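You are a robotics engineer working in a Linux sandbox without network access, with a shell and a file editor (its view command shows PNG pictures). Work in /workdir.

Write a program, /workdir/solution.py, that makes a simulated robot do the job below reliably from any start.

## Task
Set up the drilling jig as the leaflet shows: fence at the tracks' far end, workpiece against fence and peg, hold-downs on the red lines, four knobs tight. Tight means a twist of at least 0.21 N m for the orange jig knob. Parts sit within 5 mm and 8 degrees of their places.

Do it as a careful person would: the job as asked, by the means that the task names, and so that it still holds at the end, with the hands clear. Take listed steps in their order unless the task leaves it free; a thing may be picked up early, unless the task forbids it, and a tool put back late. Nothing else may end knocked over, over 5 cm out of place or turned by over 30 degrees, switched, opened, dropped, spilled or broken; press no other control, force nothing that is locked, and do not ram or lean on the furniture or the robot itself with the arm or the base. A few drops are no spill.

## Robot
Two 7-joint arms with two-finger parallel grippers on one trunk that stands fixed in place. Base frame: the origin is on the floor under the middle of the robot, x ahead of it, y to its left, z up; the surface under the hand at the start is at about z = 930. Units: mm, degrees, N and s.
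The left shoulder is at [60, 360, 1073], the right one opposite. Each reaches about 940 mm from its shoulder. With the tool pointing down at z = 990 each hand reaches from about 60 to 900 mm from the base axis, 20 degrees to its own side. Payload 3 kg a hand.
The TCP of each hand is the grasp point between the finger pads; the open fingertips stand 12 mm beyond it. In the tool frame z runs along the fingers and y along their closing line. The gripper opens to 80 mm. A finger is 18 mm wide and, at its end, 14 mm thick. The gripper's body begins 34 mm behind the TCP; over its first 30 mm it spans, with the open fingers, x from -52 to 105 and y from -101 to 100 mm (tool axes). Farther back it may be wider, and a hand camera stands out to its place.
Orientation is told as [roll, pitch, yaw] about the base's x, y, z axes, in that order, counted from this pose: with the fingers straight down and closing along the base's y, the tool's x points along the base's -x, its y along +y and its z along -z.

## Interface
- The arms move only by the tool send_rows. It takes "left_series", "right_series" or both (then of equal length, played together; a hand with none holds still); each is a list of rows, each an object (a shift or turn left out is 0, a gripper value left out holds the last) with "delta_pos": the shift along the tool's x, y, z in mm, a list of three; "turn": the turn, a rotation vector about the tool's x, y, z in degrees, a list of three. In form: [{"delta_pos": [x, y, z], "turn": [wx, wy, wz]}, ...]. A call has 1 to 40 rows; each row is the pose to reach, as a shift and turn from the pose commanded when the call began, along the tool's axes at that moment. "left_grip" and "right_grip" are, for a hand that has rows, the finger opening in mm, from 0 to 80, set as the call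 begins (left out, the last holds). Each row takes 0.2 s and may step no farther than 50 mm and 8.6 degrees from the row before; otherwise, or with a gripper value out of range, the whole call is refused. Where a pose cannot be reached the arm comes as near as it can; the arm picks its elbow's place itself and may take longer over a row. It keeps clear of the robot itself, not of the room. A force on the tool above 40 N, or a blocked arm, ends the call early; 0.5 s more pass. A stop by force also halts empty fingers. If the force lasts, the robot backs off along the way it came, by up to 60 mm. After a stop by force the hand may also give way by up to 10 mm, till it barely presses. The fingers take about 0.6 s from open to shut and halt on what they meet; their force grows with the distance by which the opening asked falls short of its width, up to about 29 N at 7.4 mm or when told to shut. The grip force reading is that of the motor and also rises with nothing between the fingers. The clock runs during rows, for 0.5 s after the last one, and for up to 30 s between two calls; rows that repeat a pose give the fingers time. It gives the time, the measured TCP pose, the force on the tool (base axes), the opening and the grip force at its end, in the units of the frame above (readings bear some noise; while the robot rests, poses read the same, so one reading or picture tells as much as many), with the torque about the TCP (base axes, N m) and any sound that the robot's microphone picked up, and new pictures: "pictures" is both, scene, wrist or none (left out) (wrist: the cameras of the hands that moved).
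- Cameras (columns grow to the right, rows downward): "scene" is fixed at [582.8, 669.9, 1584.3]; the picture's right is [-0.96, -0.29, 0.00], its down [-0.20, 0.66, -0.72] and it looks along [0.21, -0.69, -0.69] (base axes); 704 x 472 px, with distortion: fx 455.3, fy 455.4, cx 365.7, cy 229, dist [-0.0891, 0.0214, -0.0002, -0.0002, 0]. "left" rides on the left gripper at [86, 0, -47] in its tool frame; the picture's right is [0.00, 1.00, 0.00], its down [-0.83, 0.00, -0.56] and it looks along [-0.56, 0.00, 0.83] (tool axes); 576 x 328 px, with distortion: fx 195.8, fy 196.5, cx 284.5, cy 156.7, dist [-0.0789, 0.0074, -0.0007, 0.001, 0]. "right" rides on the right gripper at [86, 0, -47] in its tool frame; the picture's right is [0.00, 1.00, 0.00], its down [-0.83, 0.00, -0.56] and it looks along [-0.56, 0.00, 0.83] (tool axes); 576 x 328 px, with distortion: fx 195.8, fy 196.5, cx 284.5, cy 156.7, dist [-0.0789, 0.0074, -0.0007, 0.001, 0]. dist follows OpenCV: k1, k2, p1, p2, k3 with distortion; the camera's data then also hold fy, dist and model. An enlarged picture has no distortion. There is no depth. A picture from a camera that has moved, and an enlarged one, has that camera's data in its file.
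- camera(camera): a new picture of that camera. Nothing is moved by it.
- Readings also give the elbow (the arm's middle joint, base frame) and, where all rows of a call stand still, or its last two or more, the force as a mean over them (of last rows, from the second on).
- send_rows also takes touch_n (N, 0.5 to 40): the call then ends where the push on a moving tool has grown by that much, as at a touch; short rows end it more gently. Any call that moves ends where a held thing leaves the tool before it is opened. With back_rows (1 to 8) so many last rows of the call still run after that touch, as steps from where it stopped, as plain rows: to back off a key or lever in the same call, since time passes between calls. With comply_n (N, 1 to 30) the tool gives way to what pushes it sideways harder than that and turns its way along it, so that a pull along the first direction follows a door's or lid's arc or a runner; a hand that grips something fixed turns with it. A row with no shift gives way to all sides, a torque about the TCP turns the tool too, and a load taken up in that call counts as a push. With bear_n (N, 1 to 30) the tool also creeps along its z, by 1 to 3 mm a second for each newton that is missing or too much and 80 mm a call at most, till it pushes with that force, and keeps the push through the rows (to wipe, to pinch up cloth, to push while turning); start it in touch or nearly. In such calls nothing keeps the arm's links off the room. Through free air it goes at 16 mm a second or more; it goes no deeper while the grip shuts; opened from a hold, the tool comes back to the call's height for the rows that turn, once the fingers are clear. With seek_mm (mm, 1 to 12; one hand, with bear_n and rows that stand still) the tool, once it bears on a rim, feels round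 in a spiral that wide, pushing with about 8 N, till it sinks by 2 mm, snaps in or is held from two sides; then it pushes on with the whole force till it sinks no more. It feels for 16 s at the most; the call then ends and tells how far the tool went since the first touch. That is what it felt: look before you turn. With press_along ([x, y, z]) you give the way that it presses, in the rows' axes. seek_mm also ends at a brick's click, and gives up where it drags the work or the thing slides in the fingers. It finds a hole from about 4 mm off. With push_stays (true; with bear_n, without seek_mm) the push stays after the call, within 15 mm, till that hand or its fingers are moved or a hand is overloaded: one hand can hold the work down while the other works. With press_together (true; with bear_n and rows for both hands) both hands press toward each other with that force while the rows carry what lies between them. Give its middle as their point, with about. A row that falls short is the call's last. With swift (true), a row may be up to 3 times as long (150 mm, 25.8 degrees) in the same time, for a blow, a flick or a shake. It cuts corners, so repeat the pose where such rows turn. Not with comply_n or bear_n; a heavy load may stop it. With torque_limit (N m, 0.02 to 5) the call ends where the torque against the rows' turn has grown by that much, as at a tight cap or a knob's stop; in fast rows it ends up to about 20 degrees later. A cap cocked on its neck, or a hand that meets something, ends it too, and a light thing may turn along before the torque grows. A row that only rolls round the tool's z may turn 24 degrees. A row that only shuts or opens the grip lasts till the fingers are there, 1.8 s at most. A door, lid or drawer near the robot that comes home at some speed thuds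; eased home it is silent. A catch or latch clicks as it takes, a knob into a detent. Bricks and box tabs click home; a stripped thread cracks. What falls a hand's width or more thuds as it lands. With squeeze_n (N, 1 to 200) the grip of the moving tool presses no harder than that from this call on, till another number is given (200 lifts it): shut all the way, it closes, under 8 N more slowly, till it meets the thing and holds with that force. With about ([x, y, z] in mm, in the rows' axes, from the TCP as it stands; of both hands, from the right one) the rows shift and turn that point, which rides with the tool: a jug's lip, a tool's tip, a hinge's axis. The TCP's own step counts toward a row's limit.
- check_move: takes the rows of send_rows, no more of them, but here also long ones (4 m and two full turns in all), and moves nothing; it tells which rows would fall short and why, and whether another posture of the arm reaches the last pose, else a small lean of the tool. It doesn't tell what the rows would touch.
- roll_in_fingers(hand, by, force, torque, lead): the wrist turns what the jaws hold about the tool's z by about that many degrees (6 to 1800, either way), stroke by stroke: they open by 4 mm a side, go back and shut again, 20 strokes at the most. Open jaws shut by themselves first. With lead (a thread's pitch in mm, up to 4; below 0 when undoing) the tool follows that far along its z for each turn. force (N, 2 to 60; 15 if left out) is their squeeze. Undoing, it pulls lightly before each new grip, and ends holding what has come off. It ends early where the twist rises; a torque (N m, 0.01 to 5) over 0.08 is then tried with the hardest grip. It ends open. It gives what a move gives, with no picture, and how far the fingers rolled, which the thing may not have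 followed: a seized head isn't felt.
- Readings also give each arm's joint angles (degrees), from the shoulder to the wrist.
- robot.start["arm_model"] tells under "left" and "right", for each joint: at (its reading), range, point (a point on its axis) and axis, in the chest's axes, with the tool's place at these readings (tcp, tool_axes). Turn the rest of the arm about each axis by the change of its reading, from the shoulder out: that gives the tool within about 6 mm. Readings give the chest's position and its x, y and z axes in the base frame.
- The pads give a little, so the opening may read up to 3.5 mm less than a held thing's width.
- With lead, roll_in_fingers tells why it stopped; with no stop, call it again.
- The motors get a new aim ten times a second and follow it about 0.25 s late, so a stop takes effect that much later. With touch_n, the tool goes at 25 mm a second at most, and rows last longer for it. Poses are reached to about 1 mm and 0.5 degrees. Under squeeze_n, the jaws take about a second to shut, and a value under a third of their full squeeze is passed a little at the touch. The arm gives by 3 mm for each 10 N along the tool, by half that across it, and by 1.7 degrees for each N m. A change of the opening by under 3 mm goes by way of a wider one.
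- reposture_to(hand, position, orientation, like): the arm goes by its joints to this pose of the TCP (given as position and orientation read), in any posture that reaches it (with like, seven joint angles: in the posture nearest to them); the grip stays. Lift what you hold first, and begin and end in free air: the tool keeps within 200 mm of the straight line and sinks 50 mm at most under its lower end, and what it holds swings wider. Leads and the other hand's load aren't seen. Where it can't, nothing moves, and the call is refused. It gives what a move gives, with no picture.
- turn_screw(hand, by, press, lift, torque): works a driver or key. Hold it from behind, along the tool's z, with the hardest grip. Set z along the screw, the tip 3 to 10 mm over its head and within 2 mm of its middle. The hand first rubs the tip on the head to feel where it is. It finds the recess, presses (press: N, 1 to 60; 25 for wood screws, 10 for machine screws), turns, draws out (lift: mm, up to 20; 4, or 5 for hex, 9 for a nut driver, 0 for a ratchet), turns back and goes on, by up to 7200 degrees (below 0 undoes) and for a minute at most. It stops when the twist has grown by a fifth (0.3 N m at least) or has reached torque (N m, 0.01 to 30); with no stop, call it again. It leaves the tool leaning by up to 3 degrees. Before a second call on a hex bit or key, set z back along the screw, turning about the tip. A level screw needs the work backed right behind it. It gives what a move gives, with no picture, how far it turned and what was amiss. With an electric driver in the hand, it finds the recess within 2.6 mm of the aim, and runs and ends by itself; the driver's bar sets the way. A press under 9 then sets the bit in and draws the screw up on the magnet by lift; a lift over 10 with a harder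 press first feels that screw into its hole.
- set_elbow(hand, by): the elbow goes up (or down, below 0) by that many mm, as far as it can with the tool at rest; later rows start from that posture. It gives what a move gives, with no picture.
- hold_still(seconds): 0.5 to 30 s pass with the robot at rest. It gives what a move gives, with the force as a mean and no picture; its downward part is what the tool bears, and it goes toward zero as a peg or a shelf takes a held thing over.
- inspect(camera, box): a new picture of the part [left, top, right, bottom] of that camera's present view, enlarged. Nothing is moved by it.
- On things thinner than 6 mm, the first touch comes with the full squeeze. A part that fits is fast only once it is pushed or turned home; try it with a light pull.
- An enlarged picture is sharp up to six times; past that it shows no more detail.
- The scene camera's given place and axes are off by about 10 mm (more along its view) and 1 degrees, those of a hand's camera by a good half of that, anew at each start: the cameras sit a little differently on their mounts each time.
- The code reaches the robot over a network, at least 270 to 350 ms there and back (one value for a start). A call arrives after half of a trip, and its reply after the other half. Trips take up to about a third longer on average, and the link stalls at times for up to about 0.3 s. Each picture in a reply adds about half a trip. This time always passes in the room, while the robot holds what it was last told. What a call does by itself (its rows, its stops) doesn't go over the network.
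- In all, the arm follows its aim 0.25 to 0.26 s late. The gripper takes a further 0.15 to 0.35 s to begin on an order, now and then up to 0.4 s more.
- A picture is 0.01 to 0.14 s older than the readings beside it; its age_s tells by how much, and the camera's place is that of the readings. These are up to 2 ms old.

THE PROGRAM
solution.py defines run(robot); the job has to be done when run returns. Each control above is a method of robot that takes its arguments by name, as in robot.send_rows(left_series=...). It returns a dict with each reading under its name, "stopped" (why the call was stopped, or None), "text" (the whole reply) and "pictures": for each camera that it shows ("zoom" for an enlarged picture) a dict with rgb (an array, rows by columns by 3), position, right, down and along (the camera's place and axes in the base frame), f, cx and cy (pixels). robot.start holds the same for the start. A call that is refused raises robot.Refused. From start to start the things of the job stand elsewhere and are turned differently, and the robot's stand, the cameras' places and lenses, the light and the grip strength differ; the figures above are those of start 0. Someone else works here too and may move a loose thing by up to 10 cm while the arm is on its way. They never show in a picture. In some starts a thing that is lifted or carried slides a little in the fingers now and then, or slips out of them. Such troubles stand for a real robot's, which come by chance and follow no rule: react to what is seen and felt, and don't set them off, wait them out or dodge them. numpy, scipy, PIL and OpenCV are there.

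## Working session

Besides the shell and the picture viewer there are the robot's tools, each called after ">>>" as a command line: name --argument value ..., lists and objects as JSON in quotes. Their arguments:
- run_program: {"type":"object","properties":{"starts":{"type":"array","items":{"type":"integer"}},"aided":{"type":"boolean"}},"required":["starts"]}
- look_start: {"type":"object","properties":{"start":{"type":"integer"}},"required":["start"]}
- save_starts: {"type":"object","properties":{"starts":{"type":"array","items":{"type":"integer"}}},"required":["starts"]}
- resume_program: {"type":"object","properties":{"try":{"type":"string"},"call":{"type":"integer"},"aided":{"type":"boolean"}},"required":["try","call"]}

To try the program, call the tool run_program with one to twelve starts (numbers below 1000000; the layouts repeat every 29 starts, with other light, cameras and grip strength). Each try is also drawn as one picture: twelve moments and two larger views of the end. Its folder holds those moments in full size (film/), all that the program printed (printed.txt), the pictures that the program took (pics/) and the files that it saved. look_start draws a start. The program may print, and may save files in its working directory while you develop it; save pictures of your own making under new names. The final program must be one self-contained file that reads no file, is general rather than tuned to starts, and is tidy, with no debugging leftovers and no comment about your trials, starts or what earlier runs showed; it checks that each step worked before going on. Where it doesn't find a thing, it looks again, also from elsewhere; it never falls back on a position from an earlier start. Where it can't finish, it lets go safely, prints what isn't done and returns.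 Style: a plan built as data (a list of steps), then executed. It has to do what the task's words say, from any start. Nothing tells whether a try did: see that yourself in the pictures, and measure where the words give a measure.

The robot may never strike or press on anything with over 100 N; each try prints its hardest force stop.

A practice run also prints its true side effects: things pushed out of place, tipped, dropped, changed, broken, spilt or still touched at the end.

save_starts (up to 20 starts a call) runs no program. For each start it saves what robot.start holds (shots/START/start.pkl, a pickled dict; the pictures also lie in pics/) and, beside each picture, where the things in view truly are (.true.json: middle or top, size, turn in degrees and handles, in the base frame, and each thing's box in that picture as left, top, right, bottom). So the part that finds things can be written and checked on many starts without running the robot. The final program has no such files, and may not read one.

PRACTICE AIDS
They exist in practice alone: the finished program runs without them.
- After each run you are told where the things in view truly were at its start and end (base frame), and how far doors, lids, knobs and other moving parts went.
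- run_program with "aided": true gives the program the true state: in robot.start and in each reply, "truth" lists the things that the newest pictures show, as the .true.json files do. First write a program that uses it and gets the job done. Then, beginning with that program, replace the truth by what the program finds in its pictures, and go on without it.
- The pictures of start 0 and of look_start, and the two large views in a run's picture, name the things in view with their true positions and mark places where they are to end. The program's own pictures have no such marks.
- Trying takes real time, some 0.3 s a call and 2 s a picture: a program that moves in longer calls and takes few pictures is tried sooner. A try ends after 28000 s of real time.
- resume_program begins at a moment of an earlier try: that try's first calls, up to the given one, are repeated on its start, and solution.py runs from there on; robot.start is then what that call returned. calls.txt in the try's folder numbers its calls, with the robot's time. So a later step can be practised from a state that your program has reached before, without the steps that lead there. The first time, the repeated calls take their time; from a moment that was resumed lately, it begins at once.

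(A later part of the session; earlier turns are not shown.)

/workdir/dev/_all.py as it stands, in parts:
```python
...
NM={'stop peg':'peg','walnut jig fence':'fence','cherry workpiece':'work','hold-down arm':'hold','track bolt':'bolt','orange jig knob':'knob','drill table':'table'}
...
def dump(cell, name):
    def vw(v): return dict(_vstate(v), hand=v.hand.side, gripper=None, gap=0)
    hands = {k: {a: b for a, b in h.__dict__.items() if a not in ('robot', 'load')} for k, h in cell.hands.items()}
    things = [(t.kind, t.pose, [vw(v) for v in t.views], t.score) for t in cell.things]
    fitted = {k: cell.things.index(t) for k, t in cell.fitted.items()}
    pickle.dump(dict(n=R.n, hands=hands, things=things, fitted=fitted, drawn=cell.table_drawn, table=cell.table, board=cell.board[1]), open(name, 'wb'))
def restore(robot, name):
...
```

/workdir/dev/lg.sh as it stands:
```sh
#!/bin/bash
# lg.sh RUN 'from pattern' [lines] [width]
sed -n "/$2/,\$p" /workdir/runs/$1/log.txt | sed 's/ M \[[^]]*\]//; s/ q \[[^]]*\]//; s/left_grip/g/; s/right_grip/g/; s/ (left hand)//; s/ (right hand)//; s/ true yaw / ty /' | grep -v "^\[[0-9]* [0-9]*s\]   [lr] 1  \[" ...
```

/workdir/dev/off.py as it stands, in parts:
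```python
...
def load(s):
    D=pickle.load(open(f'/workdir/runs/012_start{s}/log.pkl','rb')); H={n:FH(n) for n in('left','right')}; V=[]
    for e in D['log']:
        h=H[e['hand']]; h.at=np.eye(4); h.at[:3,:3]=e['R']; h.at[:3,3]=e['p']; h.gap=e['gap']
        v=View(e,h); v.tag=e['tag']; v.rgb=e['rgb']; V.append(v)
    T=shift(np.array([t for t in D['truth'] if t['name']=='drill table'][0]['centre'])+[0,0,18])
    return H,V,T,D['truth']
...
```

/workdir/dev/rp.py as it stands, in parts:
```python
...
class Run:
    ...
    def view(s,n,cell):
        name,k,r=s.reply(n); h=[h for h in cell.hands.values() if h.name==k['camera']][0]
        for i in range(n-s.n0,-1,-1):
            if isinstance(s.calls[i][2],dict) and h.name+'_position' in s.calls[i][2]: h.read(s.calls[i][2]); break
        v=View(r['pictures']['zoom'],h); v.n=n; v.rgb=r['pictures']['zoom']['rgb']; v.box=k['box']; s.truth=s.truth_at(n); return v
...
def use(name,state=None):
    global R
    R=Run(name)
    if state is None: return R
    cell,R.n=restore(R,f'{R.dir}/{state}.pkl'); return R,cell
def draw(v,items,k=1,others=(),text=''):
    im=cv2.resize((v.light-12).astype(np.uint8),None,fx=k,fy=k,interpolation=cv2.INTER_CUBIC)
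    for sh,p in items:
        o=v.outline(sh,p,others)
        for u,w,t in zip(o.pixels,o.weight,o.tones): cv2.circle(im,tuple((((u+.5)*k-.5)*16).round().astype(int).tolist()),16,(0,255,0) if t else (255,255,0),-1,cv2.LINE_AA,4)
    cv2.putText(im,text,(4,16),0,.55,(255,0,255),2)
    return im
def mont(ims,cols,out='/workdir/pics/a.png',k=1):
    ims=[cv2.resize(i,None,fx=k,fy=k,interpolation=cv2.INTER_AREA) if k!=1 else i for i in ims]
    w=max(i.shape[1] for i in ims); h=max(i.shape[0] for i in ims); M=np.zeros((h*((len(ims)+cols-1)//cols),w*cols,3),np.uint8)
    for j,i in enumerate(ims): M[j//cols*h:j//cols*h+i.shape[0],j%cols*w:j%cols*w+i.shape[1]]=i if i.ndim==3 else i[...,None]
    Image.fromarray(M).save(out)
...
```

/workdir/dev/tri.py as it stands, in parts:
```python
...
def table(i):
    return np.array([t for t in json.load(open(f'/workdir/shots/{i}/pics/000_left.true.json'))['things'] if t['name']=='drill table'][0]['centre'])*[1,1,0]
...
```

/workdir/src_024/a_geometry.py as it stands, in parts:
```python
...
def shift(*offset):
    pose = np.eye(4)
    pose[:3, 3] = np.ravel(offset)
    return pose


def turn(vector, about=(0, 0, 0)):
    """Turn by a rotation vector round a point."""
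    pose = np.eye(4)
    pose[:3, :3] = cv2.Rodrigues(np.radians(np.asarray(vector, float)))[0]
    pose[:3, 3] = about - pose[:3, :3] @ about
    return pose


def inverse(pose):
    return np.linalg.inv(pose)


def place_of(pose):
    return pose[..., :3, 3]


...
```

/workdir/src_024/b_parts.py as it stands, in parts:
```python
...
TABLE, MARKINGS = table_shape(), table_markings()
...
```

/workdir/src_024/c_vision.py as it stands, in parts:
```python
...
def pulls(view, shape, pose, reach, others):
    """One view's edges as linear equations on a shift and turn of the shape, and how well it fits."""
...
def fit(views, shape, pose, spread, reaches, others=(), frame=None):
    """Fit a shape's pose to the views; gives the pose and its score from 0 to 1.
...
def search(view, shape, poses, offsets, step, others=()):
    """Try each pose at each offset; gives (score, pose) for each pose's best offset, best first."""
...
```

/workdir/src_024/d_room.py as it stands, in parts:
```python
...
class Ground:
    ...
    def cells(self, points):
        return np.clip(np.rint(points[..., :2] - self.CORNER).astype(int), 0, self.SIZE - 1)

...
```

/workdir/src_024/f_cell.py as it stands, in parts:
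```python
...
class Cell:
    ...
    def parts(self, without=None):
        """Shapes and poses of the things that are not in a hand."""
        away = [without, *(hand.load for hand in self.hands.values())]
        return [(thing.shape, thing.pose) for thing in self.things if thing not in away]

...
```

```bash
cd /workdir && for r in runs/023_start* runs/024_start*; do grep -a "refit" $r/log.txt | python3 -c "
import sys,re
out=[]
n=0
for l in sys.stdin:
    m=re.search(r'refit (\d+).*ERR \[(.*?)\]',l)
    if m:
        e=[float(x) for x in m.group(2).split()]; n+=1
        if abs(e[0])>1.5 or abs(e[1])>1.5: out.append((int(m.group(1)),e[0],e[1]))
print('$r',n,out)
"; done
```

```text
runs/023_start59 38 [(431, 1.8, 0.9)]
runs/023_start64 21 []
runs/023_start72 41 [(752, 4.4, 0.3)]
runs/023_start73 24 []
runs/023_start74 27 [(194, -1.6, 0.4)]
runs/023_start77 38 []
runs/023_start78 22 []
runs/023_start80 50 [(733, -1.8, -1.0)]
runs/023_start81 37 []
runs/023_start83 41 [(522, -1.9, 0.9), (750, -1.6, -0.8)]
runs/023_start84 42 [(727, 5.1, -0.1), (774, 0.5, -1.6)]
runs/023_start85 26 []
runs/024_start102 44 [(843, 5.1, -0.2)]
runs/024_start103 44 [(926, -1.9, 0.2), (990, 3.9, -0.5)]
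runs/024_start104 40 []
runs/024_start105 39 [(420, 1.7, 0.0), (685, 4.0, 0.2)]
runs/024_start107 38 [(454, 1.6, -0.8), (690, -2.1, 0.3)]
runs/024_start108 71 [(517, 1.6, 0.1), (861, 5.4, -0.8), (909, 5.5, -0.3), (928, 10.4, -0.2), (946, 15.5, -0.3), (964, 20.4, -0.3), (981, 16.5, 0.1), (996, 16.7, 0.3), (1104, 4.9, 0.3), (1244, 5.2, -1.0)]
runs/024_start109 45 [(906, 5.6, -0.2)]
runs/024_start114 50 [(183, -1.9, 1.4), (599, -2.1, 0.2), (881, 3.9, -0.3)]
runs/024_start93 41 [(789, 2.7, -0.2), (816, 2.7, -0.4)]
runs/024_start94 38 []
runs/024_start98 42 [(225, 1.9, 0.0), (545, -2.1, -0.5)]
runs/024_start99 42 [(183, 0.7, -2.3), (250, 1.7, -1.9), (279, -2.1, 0.2), (293, -1.6, -0.7), (422, 1.8, -1.5), (519, 2.4, -0.1), (536, 2.1, 0.4), (573, 1.7, -1.1), (781, -1.8, 0.2), (1033, 1.7, -0.9)]
```

```bash
cd /workdir/dev && cat > k8.py <<'EOF'
from rp import *
import rp
ims=[]
for run,st,n in [('024_start108',17-1,861),('024_start108',16,909),('024_start102',15,843),('024_start109',16,906),('023_start84',16,727),('024_start105',15,685)]:
    r,cell=use(run,f'state{st}'); 
    v=r.view(n,cell)
    t=[t for t in r.truth if t['name']=='drill table']
    print(run,n,t and t[0]['centre'],cell.table[:3,3])
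    ims.append(draw(v,[(TABLE,cell.table)],1,cell.parts(),f'{run} {n}'))
mont(ims,2)
EOF
python3 k8.py
```

```text
024_start108 861 [710.0, 40.0, 960.0] [709.55  39.75 978.08]
024_start108 909 [710.0, 40.0, 960.0] [709.55  39.75 978.08]
024_start102 843 [710.0, 40.0, 960.0] [710.11  40.12 978.1 ]
024_start109 906 [759.0, 87.0, 960.0] [759.57  87.29 978.08]
023_start84 727 [710.0, 40.0, 960.0] [710.85  39.88 977.89]
024_start105 685 [711.0, 40.0, 960.0] [711.75  39.57 978.1 ]
```

View /workdir/pics/a.png

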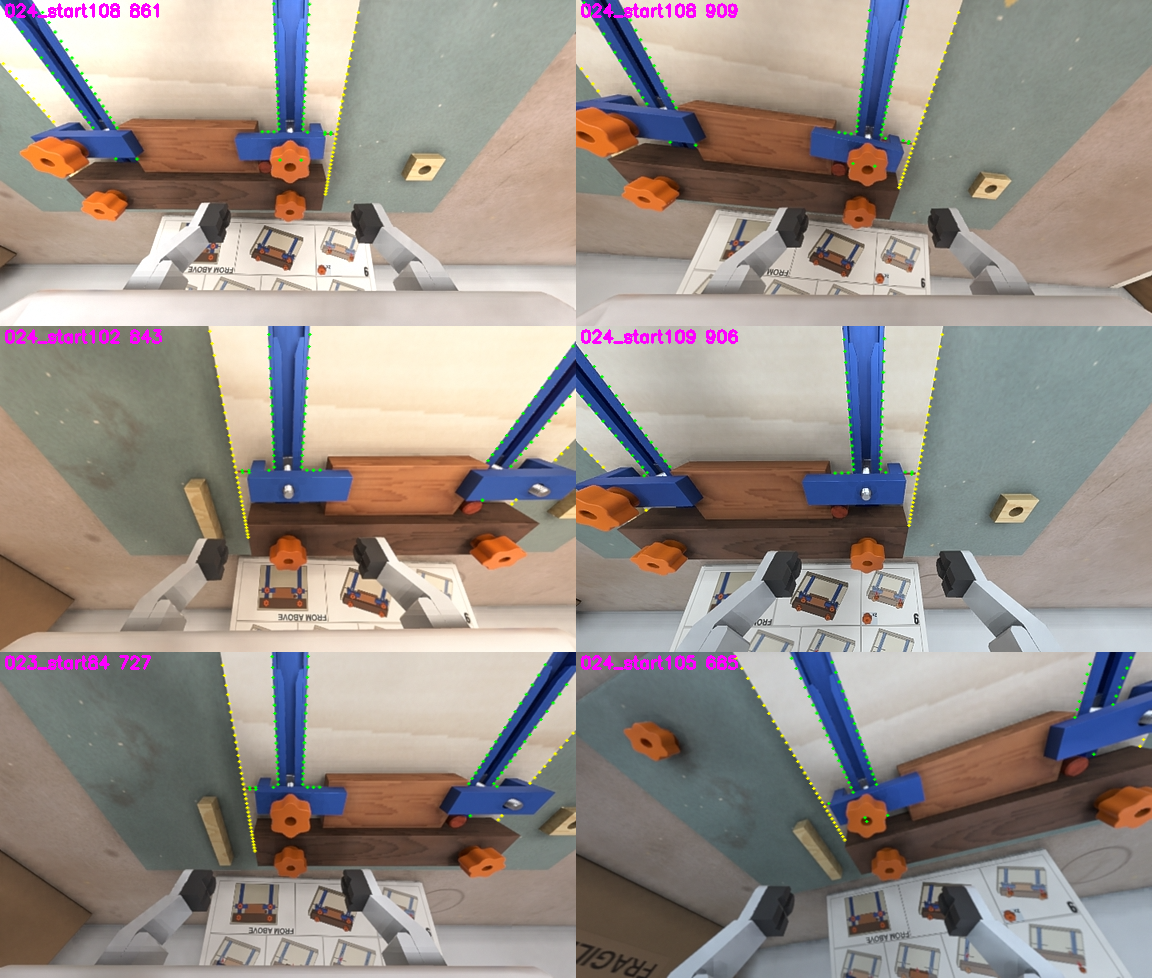

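```bash
cd /workdir/dev && cat > k9.py <<'EOF'
"""bench of table refits: records for each view and start offset the fitted error, score and along-track information"""
from rp import *
import re
out=[]
for d in sorted(glob.glob('/workdir/runs/024_start*'))[int(sys.argv[1])::2]:
    run=os.path.basename(d); step=-1; r=Run(run); cells={}
    for l in open(d+'/log.txt',errors='ignore'):
        m=re.search(r'=== STEP (\d+)',l)
        if m: step=int(m.group(1))
        m=re.search(r'refit (\d+) \[(.*?)\] yaw (\S+).*ERR \[(.*?)\]',l)
        if not m: continue
        n=int(m.group(1)); c=np.array(m.group(2).split(),float); e=np.array(m.group(4).split(),float); yaw=float(m.group(3))
        k=step+1 if os.path.exists(f'{d}/state{step+1}.pkl') else step
        if k not in cells: cells={k:restore(r,f'{d}/state{k}.pkl')[0], step:restore(r,f'{d}/state{step}.pkl')[0]}
        a,b=cells[step],cells[k]
        v=r.view(n,b)
        true=shift(*(c-e)[:2],b.table[2,3])@turn(yaw*Z)
        new=[t for t in b.fitted.values() if t.kind!='bolt' or step>10]
        # the step's own part counts as there once it has been released
        parts=[(t.shape,true@inverse(b.table)@t.pose) for name,t in b.fitted.items() if name in a.fitted or any(np.linalg.norm(np.array(x['centre'])-t.middle)<12 for x in r.truth if NM.get(x['name'])==t.kind)]
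        rows=[]
        for along in (-15,-10,-5,0,5,10,15):
            start=true@shift(along*X)
            pose,score=fit([v],TABLE,start,(2,2,.01,.01,.01,.5),(6,4,3,2,1.2,1,1),parts)
            points,planes,miss,weight,agree=pulls(v,TABLE,pose,1,parts)
            info=weight@(planes@pose[:3,0])**2
            rows.append((along,place_of(inverse(true)@pose)[0],score,info))
        out.append((run,n,step,np.array(rows)))
pickle.dump(out,open(f'/tmp/k9_{sys.argv[1]}.pkl','wb'))
EOF
time (python3 k9.py 0 & python3 k9.py 1; wait)
cat > k9b.py <<'EOF'
import pickle,numpy as np
np.set_printoptions(precision=1,suppress=True,linewidth=200)
O=pickle.load(open('/tmp/k9_0.pkl','rb'))+pickle.load(open('/tmp/k9_1.pkl','rb'))
T=[];F=[]
for run,n,step,r in O:
    good=abs(r[:,1])<2.5
    T.append(r[3,3]); F.append(r[~good,3].max() if (~good).any() else 0)
T,F=np.array(T),np.array(F); S=np.array([o[2] for o in O])
for s in sorted(set(S)): print(s,(S==s).sum(),'true info pct',np.percentile(T[S==s],[0,10,50,90]),'false',np.percentile(F[S==s],[50,90,100]),'false-true max',(F-T)[S==s].max().round(1), 'err at 0', np.abs([o[3][3,1] for o in O if o[2]==s]).max().round(1))
for i in np.argsort(T-F)[:12]: print(O[i][:3],O[i][3][:,1],O[i][3][:,3])
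EOF
python3 k9b.py
```

```text
1 27 true info pct [15.8 20.5 39.3 50.7] false [ 4.2 13.5 14.7] false-true max -11.1 err at 0 0.6
2 37 true info pct [ 7.6 12.2 20.  36.1] false [ 5.1 23.2 35. ] false-true max 1.7 err at 0 1.7
3 47 true info pct [ 9.1 14.6 23.7 48.6] false [11.6 29.3 54. ] false-true max 4.0 err at 0 2.1
4 6 true info pct [ 7.7 13.6 24.  28.6] false [0.9 2.1 2.5] false-true max -7.0 err at 0 0.7
6 38 true info pct [12.9 15.6 20.  31.6] false [ 3.8 14.7 22.9] false-true max 5.4 err at 0 1.9
7 37 true info pct [ 9.4 12.3 16.1 23.8] false [ 8.1 11.3 18.1] false-true max -2.7 err at 0 1.5
8 38 true info pct [ 8.8 12.9 17.  29.4] false [ 5.6 11.3 23.5] false-true max 14.8 err at 0 1.8
9 6 true info pct [26.6 29.  33.  35.9] false [3.1 5.7 5.8] false-true max -26.0 err at 0 1.3
10 41 true info pct [ 4.8  9.6 15.3 24.4] false [ 5.1 25.5 31.5] false-true max 16.8 err at 0 1.7
11 41 true info pct [ 6.7  9.3 20.7 27.8] false [10.3 30.1 46.2] false-true max 15.8 err at 0 2.1
12 57 true info pct [ 4.9 10.5 14.1 30.4] false [ 2.3 10.2 14.5] false-true max 4.8 err at 0 1.1
13 29 true info pct [ 4.8  5.3  7.5 13.2] false [ 5.4 20.9 23.6] false-true max 16.4 err at 0 1.2
14 29 true info pct [ 1.6  3.2  6.8 11.8] false [ 2.8 12.3 16.2] false-true max 10.1 err at 0 1.7
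15 38 true info pct [ 0.   0.5  8.5 15.9] false [ 5.3 12.1 18. ] false-true max 12.1 err at 0 1.5
16 63 true info pct [ 0.   0.6  6.  15.5] false [ 2.4 17.4 26.8] false-true max 21.5 err at 0 1.7
('024_start93', 789, 16) [-15.3 -10.1  -4.7   0.5   2.6  10.3  15.8] [ 0.7  0.1  0.4  5.3 26.8  1.3  1.7]
('024_start99', 916, 16) [-14.9 -10.   -4.3   1.    4.8   8.9  15.7] [ 0.5  0.7  0.7  5.4 26.3  2.4  2.2]
('024_start108', 517, 10) [-11.9 -11.9  -3.8   0.9   1.7  12.1  12.1] [28.9 28.8 28.  12.  27.  22.9 22.9]
('024_start99', 675, 13) [-15.1 -10.   -4.5   0.8   3.3  10.2  15.8] [ 0.1  0.1  0.1  7.2 23.6  1.6  2. ]
('024_start105', 457, 11) [-12.1 -12.   -4.1   0.9   1.5  11.7  17.5] [34.7 33.6 27.4 18.9 27.5 24.4 27.5]
('024_start99', 536, 10) [-13.1 -11.   -3.2   1.2   2.2  12.1  12.2] [ 1.9 25.3 22.2  9.7 23.7 19.2 19. ]
('024_start99', 682, 13) [-15.3 -10.   -4.6   1.2   3.    9.5  15.9] [ 0.5  0.1  0.4  7.5 22.9  1.   1.3]
('024_start99', 519, 8) [-16.  -10.   -1.3  -0.8   2.6  10.5  14.5] [ 0.5  0.1 14.6  8.8 23.5  1.1  1. ]
('024_start102', 555, 11) [-12.6 -12.5  -4.8  -0.1   3.3  10.4  16. ] [23.7 22.2 21.1  9.3  1.  18.  19.8]
('024_start105', 596, 13) [-14.3 -10.   -1.   -0.6   3.7   7.1  15.5] [ 0.9  0.1  6.7  8.5  0.7 22.5  2.7]
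('024_start103', 609, 11) [-12.8 -12.7  -5.   -0.1   2.8  10.3  15.8] [24.9 24.9 21.8 11.2  1.5 19.9 22.9]
('024_start93', 681, 13) [-15.  -10.1  -3.9   0.2   2.9  10.1  15.7] [ 0.2  0.1  0.1  5.2 18.8  1.2  2.4]
real	2m26.768s
user	4m37.321s
sys	0m2.951s
```

```bash
cd /workdir && dev/lg.sh 024_start103 'STEP 1 ' 48 200; echo; dev/lg.sh 024_start99 'STEP 1 ' 30 200
```

```text
[90 126s] === STEP 1 stop peg
[92 140s]   l 10 {'g': 80.0} [787.4, 164.7, 1045.1] [0.0, 15.0, -179.6] F [0.4, 0.7, -0.5] g 79.5  
[93 140s] refit 93 [759.9  89.6 960. ] yaw 0.1 tilt 0.1 ERR [-0.1 -0.4 -0. ] ty -90.0 tilt 0
[95 150s]   l 11 {'g': 80.0} [851.5, 410.1, 1031.6] [0.0, 14.9, -124.5] F [-0.3, 0.1, -0.8] g 79.5  
[96 150s] locate peg [96] 0.69 [866.1 427.6 964.6] yaw -3.4 tilt 0.0 ERR [ 0.1 -0.4  0.6] ty -23.0 tilt 0
[96 150s] locate peg [96, 89] 0.60 [866.  427.6 964.6] yaw -5.1 tilt 0.0 ERR [ 0.  -0.4  0.6] ty -23.0 tilt 0
[96 150s] relocate True peg 0.69 [866.  427.6 964.6] yaw -5.1 tilt 0.0 ERR [ 0.  -0.4  0.6] ty -23.0 tilt 0
[97 150s] PICK peg left cost 0.7 lean 10>10 final True tcp [-0.52  0.   38.95]
[99 157s]   l 20 {'g': 28.0} [864.5, 427.8, 1011.0] [0.2, -10.0, -4.8] F [-1.6, -0.2, -0.7] g 27.9  
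[100 157s] confirm peg [866.2 427.7 964.6] yaw -5.1 tilt 0.0 ERR [ 0.2 -0.3  0.6] ty -23.0 tilt 0
[101 160s]   l 8 {'touch_n': 5} [864.9, 427.9, 981.5] [0.2, -10.0, -4.8] F [-0.2, -0.3, 0.3] g 27.9  
[104 163s]   l 1 {'g': 0.0} [865.8, 428.0, 981.3] [-0.1, -10.0, -5.2] F [0.7, 0.0, -0.9] g 14.7  
[105 165s]   l 4 {'touch_n': 9} [865.0, 427.6, 987.0] [-0.1, -10.0, -5.2] F [0.0, -0.3, -0.1] g 14.7  
[107 169s]   l 16  [808.1, 163.7, 1027.3] [0.3, -10.0, -89.4] F [-0.3, -0.6, 0.2] g 14.7  
[107 169s] load before peg [ 808.2  163.3 1010.6] yaw -89.3 tilt 0.3 ERR [0.2 0.3 0.6] ty -107.0 tilt 0
[108 169s] load peg slid [-2.04 -0.14  1.8  -0.08  9.37 -0.01] [ 808.1  161.6 1012.1] yaw -89.3 tilt 9.4 ERR [ 0.1 -1.4  2.1] ty -107.0 tilt 0
[109 171s]   l 3 {'touch_n': 8} [809.3, 167.8, 1018.3] [0.2, -19.4, -89.9] F [-0.4, -0.4, 0.7] g 14.7  
[112 177s]   l 26 {'touch_n': 6} [807.7, 168.9, 1007.6] [0.2, -19.2, -89.9] F [0.7, 0.6, -0.1] g 14.7 stopped in row 16: TOUCH 
[112 177s] lower left 12.7
[113 179s]   l 4  [807.9, 168.5, 1020.6] [0.2, -19.3, -89.9] F [-0.4, -0.2, -0.3] g 14.7  
[113 179s] load before peg [ 807.9  164.  1005.9] yaw -89.8 tilt 0.1 ERR [-0.1 -1.   1.9] ty -108.0 tilt 9
[114 179s] load peg slid [-0.  0. -0.  0. -0.  0.] [ 807.9  164.  1005.9] yaw -89.8 tilt 0.1 ERR [-0.1 -1.   1.9] ty -108.0 tilt 9
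[115 180s]   l 1 {'touch_n': 8} [808.4, 166.2, 1018.2] [0.2, -19.3, -89.9] F [-0.4, 0.1, 0.3] g 14.7  
[116 183s]   l 26 {'touch_n': 6} [808.6, 165.7, 1015.7] [0.2, -19.3, -89.9] F [-0.4, 0.1, 0.9] g 14.7 stopped in row 8: TOUCH 
[116 183s] lower left 20.5
[117 184s]   l 2  [807.9, 166.1, 1020.1] [0.2, -19.3, -89.9] F [-0.4, -0.5, -0.1] g 14.7  
[117 184s] load before peg [ 807.9  161.6 1005.4] yaw -89.8 tilt 0.1 ERR [-0.1 -1.4  1.4] ty -108.0 tilt 9
[118 184s] load peg slid [-0.  0. -0.  0. -0.  0.] [ 807.9  161.6 1005.4] yaw -89.8 tilt 0.1 ERR [-0.1 -1.4  1.4] ty -108.0 tilt 9
[119 185s]   l 1 {'touch_n': 8} [807.8, 168.9, 1018.1] [0.2, -19.3, -89.9] F [-0.8, 0.1, 0.1] g 14.7  
[120 189s]   l 27 {'touch_n': 6} [807.7, 168.9, 1007.6] [0.1, -19.6, -89.9] F [0.8, 0.2, 0.2] g 14.7 stopped in row 16: TOUCH 
[120 189s] lower left 12.5
[121 191s]   l 4  [808.0, 168.9, 1019.4] [0.1, -19.7, -89.9] F [0.4, -0.2, -0.1] g 14.7  
[121 191s] load before peg [ 807.9  164.3 1004.8] yaw -89.9 tilt 0.3 ERR [-0.1 -0.7  1.8] ty -108.0 tilt 9
[122 191s] load peg slid [-0. -0.  0. -0.  0. -0.] [ 807.9  164.3 1004.8] yaw -89.9 tilt 0.3 ERR [-0.1 -0.7  1.8] ty -108.0 tilt 9
[123 192s]   l 1 {'touch_n': 8} [808.7, 167.5, 1018.7] [0.3, -19.3, -89.9] F [0.0, 1.0, 0.1] g 14.7  
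[125 197s]   l 26 {'touch_n': 6} [808.1, 168.4, 1007.2] [0.2, -19.3, -90.4] F [0.0, 0.4, -0.4] g 14.7 stopped in row 15: TOUCH 
[125 197s] lower left 11.9
[126 199s]   l 4  [807.9, 168.3, 1020.6] [0.1, -19.4, -90.4] F [0.0, -0.2, -0.1] g 14.7  
[126 199s] load before peg [ 807.8  163.8 1006. ] yaw -90.4 tilt 0.0 ERR [-0.2 -1.2  2. ] ty -108.0 tilt 7
[127 199s] load peg slid [-0.  0. -0. -0. -0.  0.] [ 807.8  163.8 1006. ] yaw -90.4 tilt 0.0 ERR [-0.2 -1.2  2. ] ty -108.0 tilt 7
[128 200s]   l 1 {'touch_n': 8} [808.5, 166.9, 1018.3] [0.1, -19.4, -89.9] F [0.5, -0.2, 0.2] g 14.7  
[131 206s]   l 26 {'touch_n': 6} [808.6, 167.7, 1005.7] [0.1, -19.3, -89.8] F [-0.7, 0.3, -0.3] g 14.7 stopped in row 17: TOUCH 
[131 206s] lower left 10.5
[132 208s]   l 4  [809.4, 167.4, 1020.2] [0.1, -19.4, -89.9] F [0.3, -0.4, 0.8] g 14.7  
[132 208s] load before peg [ 809.3  162.9 1005.6] yaw -89.9 tilt 0.0 ERR [ 0.3 -2.1  1.6] ty -107.0 tilt 7
[133 208s] load peg slid [-0. -0. -0. -0.  0.  0.] [ 809.3  162.9 1005.6] yaw -89.9 tilt 0.0 ERR [ 0.3 -2.1  1.6] ty -107.0 tilt 7
[134 209s]   l 1 {'touch_n': 8} [807.7, 167.8, 1018.5] [0.2, -19.4, -89.9] F [-0.3, -0.9, -0.3] g 14.7  
[137 216s]   l 27 {'touch_n': 6} [807.6, 167.7, 1004.9] [0.1, -19.2, -89.9] F [1.6, 0.5, 0.8] g 14.7 stopped in row 18: TOUCH 

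[88 121s] === STEP 1 stop peg
[90 133s]   l 10 {'g': 80.0} [741.0, 109.7, 1047.0] [-0.1, 14.8, -179.5] F [0.9, -0.4, 0.5] g 80.0  
[91 133s] refit 91 [710.   40.1 960.1] yaw 0.6 tilt 0.1 ERR [-0.   0.1  0.1] ty -90.0 tilt 0
[93 145s]   l 23 {'g': 80.0} [819.6, 413.1, 1036.8] [0.0, 0.0, -35.7] F [0.2, -0.6, -0.7] g 80.0  
[94 145s] locate peg [94] 0.89 [823.4 405.8 964.2] yaw -2.9 tilt 0.0 ERR [ 0.4 -1.2  0.2] ty -171.0 tilt 0
[94 145s] locate peg [94, 87] 0.61 [822.  406.7 966.2] yaw -4.9 tilt 0.5 ERR [-1.  -0.3  2.2] ty -171.0 tilt 0
[94 145s] relocate True peg 0.89 [823.4 405.8 964.2] yaw -2.9 tilt 0.0 ERR [ 0.4 -1.2  0.2] ty -171.0 tilt 0
[95 145s] PICK peg left cost 0.1 lean 0>0 final True tcp [-0.  0. 39.]
[97 151s]   l 4 {'g': 28.0} [823.1, 406.2, 1009.9] [0.0, 0.1, -32.8] F [0.3, 1.5, -0.3] g 27.8  
[98 151s] confirm peg [823.3 405.6 964.2] yaw -2.9 tilt 0.0 ERR [ 0.3 -1.4  0.2] ty -171.0 tilt 0
[99 154s]   l 8 {'touch_n': 5} [823.0, 407.2, 981.2] [0.0, 0.0, -32.8] F [-0.5, -0.4, 0.2] g 27.8  
[102 158s]   l 1 {'g': 0.0} [823.1, 405.1, 980.3] [0.0, 0.0, -32.8] F [-0.2, -0.1, -0.6] g 14.9  
[103 160s]   l 5 {'touch_n': 9} [824.2, 404.8, 986.2] [0.0, 0.0, -32.8] F [0.4, 0.3, -0.4] g 14.9  
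[105 164s]   l 13  [758.2, 113.2, 1027.1] [0.0, 0.0, -59.5] F [1.0, 0.4, -0.2] g 14.9  
[105 164s] load before peg [ 758.1  113.3 1011. ] yaw -29.5 tilt 0.0 ERR [ 0.1 -0.7 -1. ] ty 163.0 tilt 0
[106 164s] load peg slid [ 0. -0. -0. -0.  0.  0.] [ 758.1  113.3 1011. ] yaw -29.5 tilt 0.0 ERR [ 0.1 -0.7 -1. ] ty 163.0 tilt 0
[107 166s]   l 3 {'touch_n': 8} [756.9, 113.3, 1019.3] [-0.1, 0.0, -59.4] F [0.7, -0.4, -0.4] g 14.9  
[109 169s]   l 27 {'touch_n': 6} [755.8, 113.2, 1016.3] [0.2, -0.1, -59.4] F [-1.0, 0.6, 0.0] g 14.9 stopped in row 9: TOUCH 
[109 169s] lower left 19.8
[110 170s]   l 2  [756.5, 114.1, 1020.6] [0.2, -0.1, -59.4] F [0.2, 0.6, -0.3] g 14.9  
[110 170s] load before peg [ 756.5  114.2 1004.5] yaw -29.4 tilt 0.2 ERR [ 0.5 -0.8 -0.5] ty 163.0 tilt 1
[111 170s] load peg slid [-0. -0.  0. -0.  0.  0.] [ 756.5  114.2 1004.5] yaw -29.4 tilt 0.2 ERR [ 0.5 -0.8 -0.5] ty 163.0 tilt 1
[112 172s]   l 1 {'touch_n': 8} [758.7, 114.1, 1018.4] [-0.3, -0.1, -59.4] F [1.2, 0.4, 0.7] g 14.9  
[115 177s]   l 27 {'touch_n': 6} [757.1, 113.0, 1015.7] [0.2, -0.1, -59.4] F [0.5, -0.2, 0.5] g 14.9 stopped in row 11: TOUCH 
[115 177s] lower left 19.0
[116 178s]   l 2  [756.2, 113.8, 1021.2] [0.2, -0.1, -59.4] F [1.1, 0.4, -0.1] g 14.9  
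[116 178s] load before peg [ 756.2  113.9 1005.1] yaw -29.4 tilt 0.2 ERR [ 0.2 -1.1  0.1] ty 164.0 tilt 0
[117 178s] load peg slid [ 0.17 -0.88 -0.46  1.71  3.37 -0.01] [ 756.7  111.8 1004.6] yaw -29.4 tilt 3.7 ERR [ 0.7 -3.2 -1.4] ty 164.0 tilt 1
[118 180s]   l 2 {'touch_n': 8} [754.1, 118.3, 1019.7] [0.1, -4.0, -59.5] F [-0.1, 0.3, -0.8] g 14.9  
[122 186s]   l 27 {'touch_n': 6} [755.8, 118.8, 1016.6] [0.1, -4.0, -59.5] F [-0.2, -1.2, 1.0] g 14.9 stopped in row 9: TOUCH 
```

```bash
cd /workdir && for r in runs/023_start* runs/024_start*; do echo $r $(grep -a "measure True hold" $r/log.txt | sed -E 's/.*hold [0-9]+ ([0-9.]+) .* yaw (\S+) tilt \S+ ERR \[(.*)\] true yaw (\S+) tilt.*rel \[(.*)\]/[\1 yaw \2 true \4 rel \5]/'); done
```

```text
runs/023_start59 [0.74 yaw -89.9 true 90.0 rel 20.47 99.11 0. ] [0.74 yaw 89.2 true -91.0 rel 18.42 -100.24 0. ]
runs/023_start64
runs/023_start72 [0.68 yaw -89.4 true 90.0 rel 18.17 100.08 -0. ] [0.67 yaw 90.3 true -90.0 rel 18.67 -100.47 -0. ]
runs/023_start73
runs/023_start74
runs/023_start77 [0.73 yaw -90.1 true 90.0 rel 18.36 100.44 0. ] [0.70 yaw 89.5 true -90.0 rel 19.96 -100.41 0. ]
runs/023_start78
runs/023_start80 [0.73 yaw -89.2 true 91.0 rel 18.6 101.13 0. ] [0.74 yaw 91.1 true -89.0 rel 20.38 -100.07 0. ]
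runs/023_start81 [0.70 yaw -90.2 true 90.0 rel 18.31 98.81 0. ] [0.72 yaw 89.8 true -90.0 rel 18.85 -99.93 0. ]
runs/023_start83 [0.71 yaw -89.0 true 91.0 rel 19.11 100.04 0. ] [0.72 yaw 90.7 true -90.0 rel 20.09 -98.79 0. ]
runs/023_start84 [0.65 yaw -90.6 true 89.0 rel 21.12 99.28 0. ] [0.68 yaw 89.1 true -91.0 rel 21.13 -99.67 0. ]
runs/023_start85
runs/024_start102 [0.74 yaw -89.6 true 90.0 rel 18.94 101.03 0. ] [0.78 yaw 90.1 true -90.0 rel 20.25 -100.16 0. ]
runs/024_start103 [0.68 yaw -89.9 true 90.0 rel 20.85 99.18 0. ] [0.75 yaw 89.9 true -90.0 rel 19.01 -98.78 0. ]
runs/024_start104 [0.73 yaw -89.6 true 90.0 rel 17.46 99.08 0. ] [0.68 yaw 90.7 true -89.0 rel 18.81 -101.1 0. ]
runs/024_start105 [0.65 yaw -89.9 true 90.0 rel 18.82 99.37 0. ] [0.71 yaw 89.7 true -90.0 rel 18.29 -99.41 -0. ]
runs/024_start107 [0.75 yaw -90.3 true 90.0 rel 19.83 100.86 0. ] [0.76 yaw 89.6 true -90.0 rel 17.69 -99.03 0. ]
runs/024_start108 [0.64 yaw -89.6 true 90.0 rel 21.07 98.97 0. ] [0.70 yaw 90.0 true -90.0 rel 17.86 -101.09 0. ]
runs/024_start109 [0.76 yaw -89.4 true 91.0 rel 20.31 100.41 0. ] [0.72 yaw 90.8 true -89.0 rel 19.97 -100.88 0. ]
runs/024_start114 [0.74 yaw -88.2 true 91.0 rel 17.47 101.13 0. ] [0.79 yaw 91.3 true -89.0 rel 14.68 -100.21 0. ] [0.68 yaw 90.7 true -90.0 rel 20.63 -100.8 0. ]
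runs/024_start93 [0.70 yaw -89.5 true 90.0 rel 18.56 99.93 0. ] [0.71 yaw 90.0 true -90.0 rel 18.61 -99.53 0. ]
runs/024_start94 [0.76 yaw -89.6 true 90.0 rel 19.96 98.1 0. ] [0.63 yaw 90.2 true -90.0 rel 19.09 -98.74 0. ]
runs/024_start98 [0.68 yaw -89.6 true 90.0 rel 18.94 98.41 0. ] [0.73 yaw 90.3 true -90.0 rel 19.29 -99.04 0. ]
runs/024_start99 [0.67 yaw -88.2 true 91.0 rel 18.47 100.52 0. ] [0.66 yaw 91.6 true -89.0 rel 18.84 -99.1 0. ]
```

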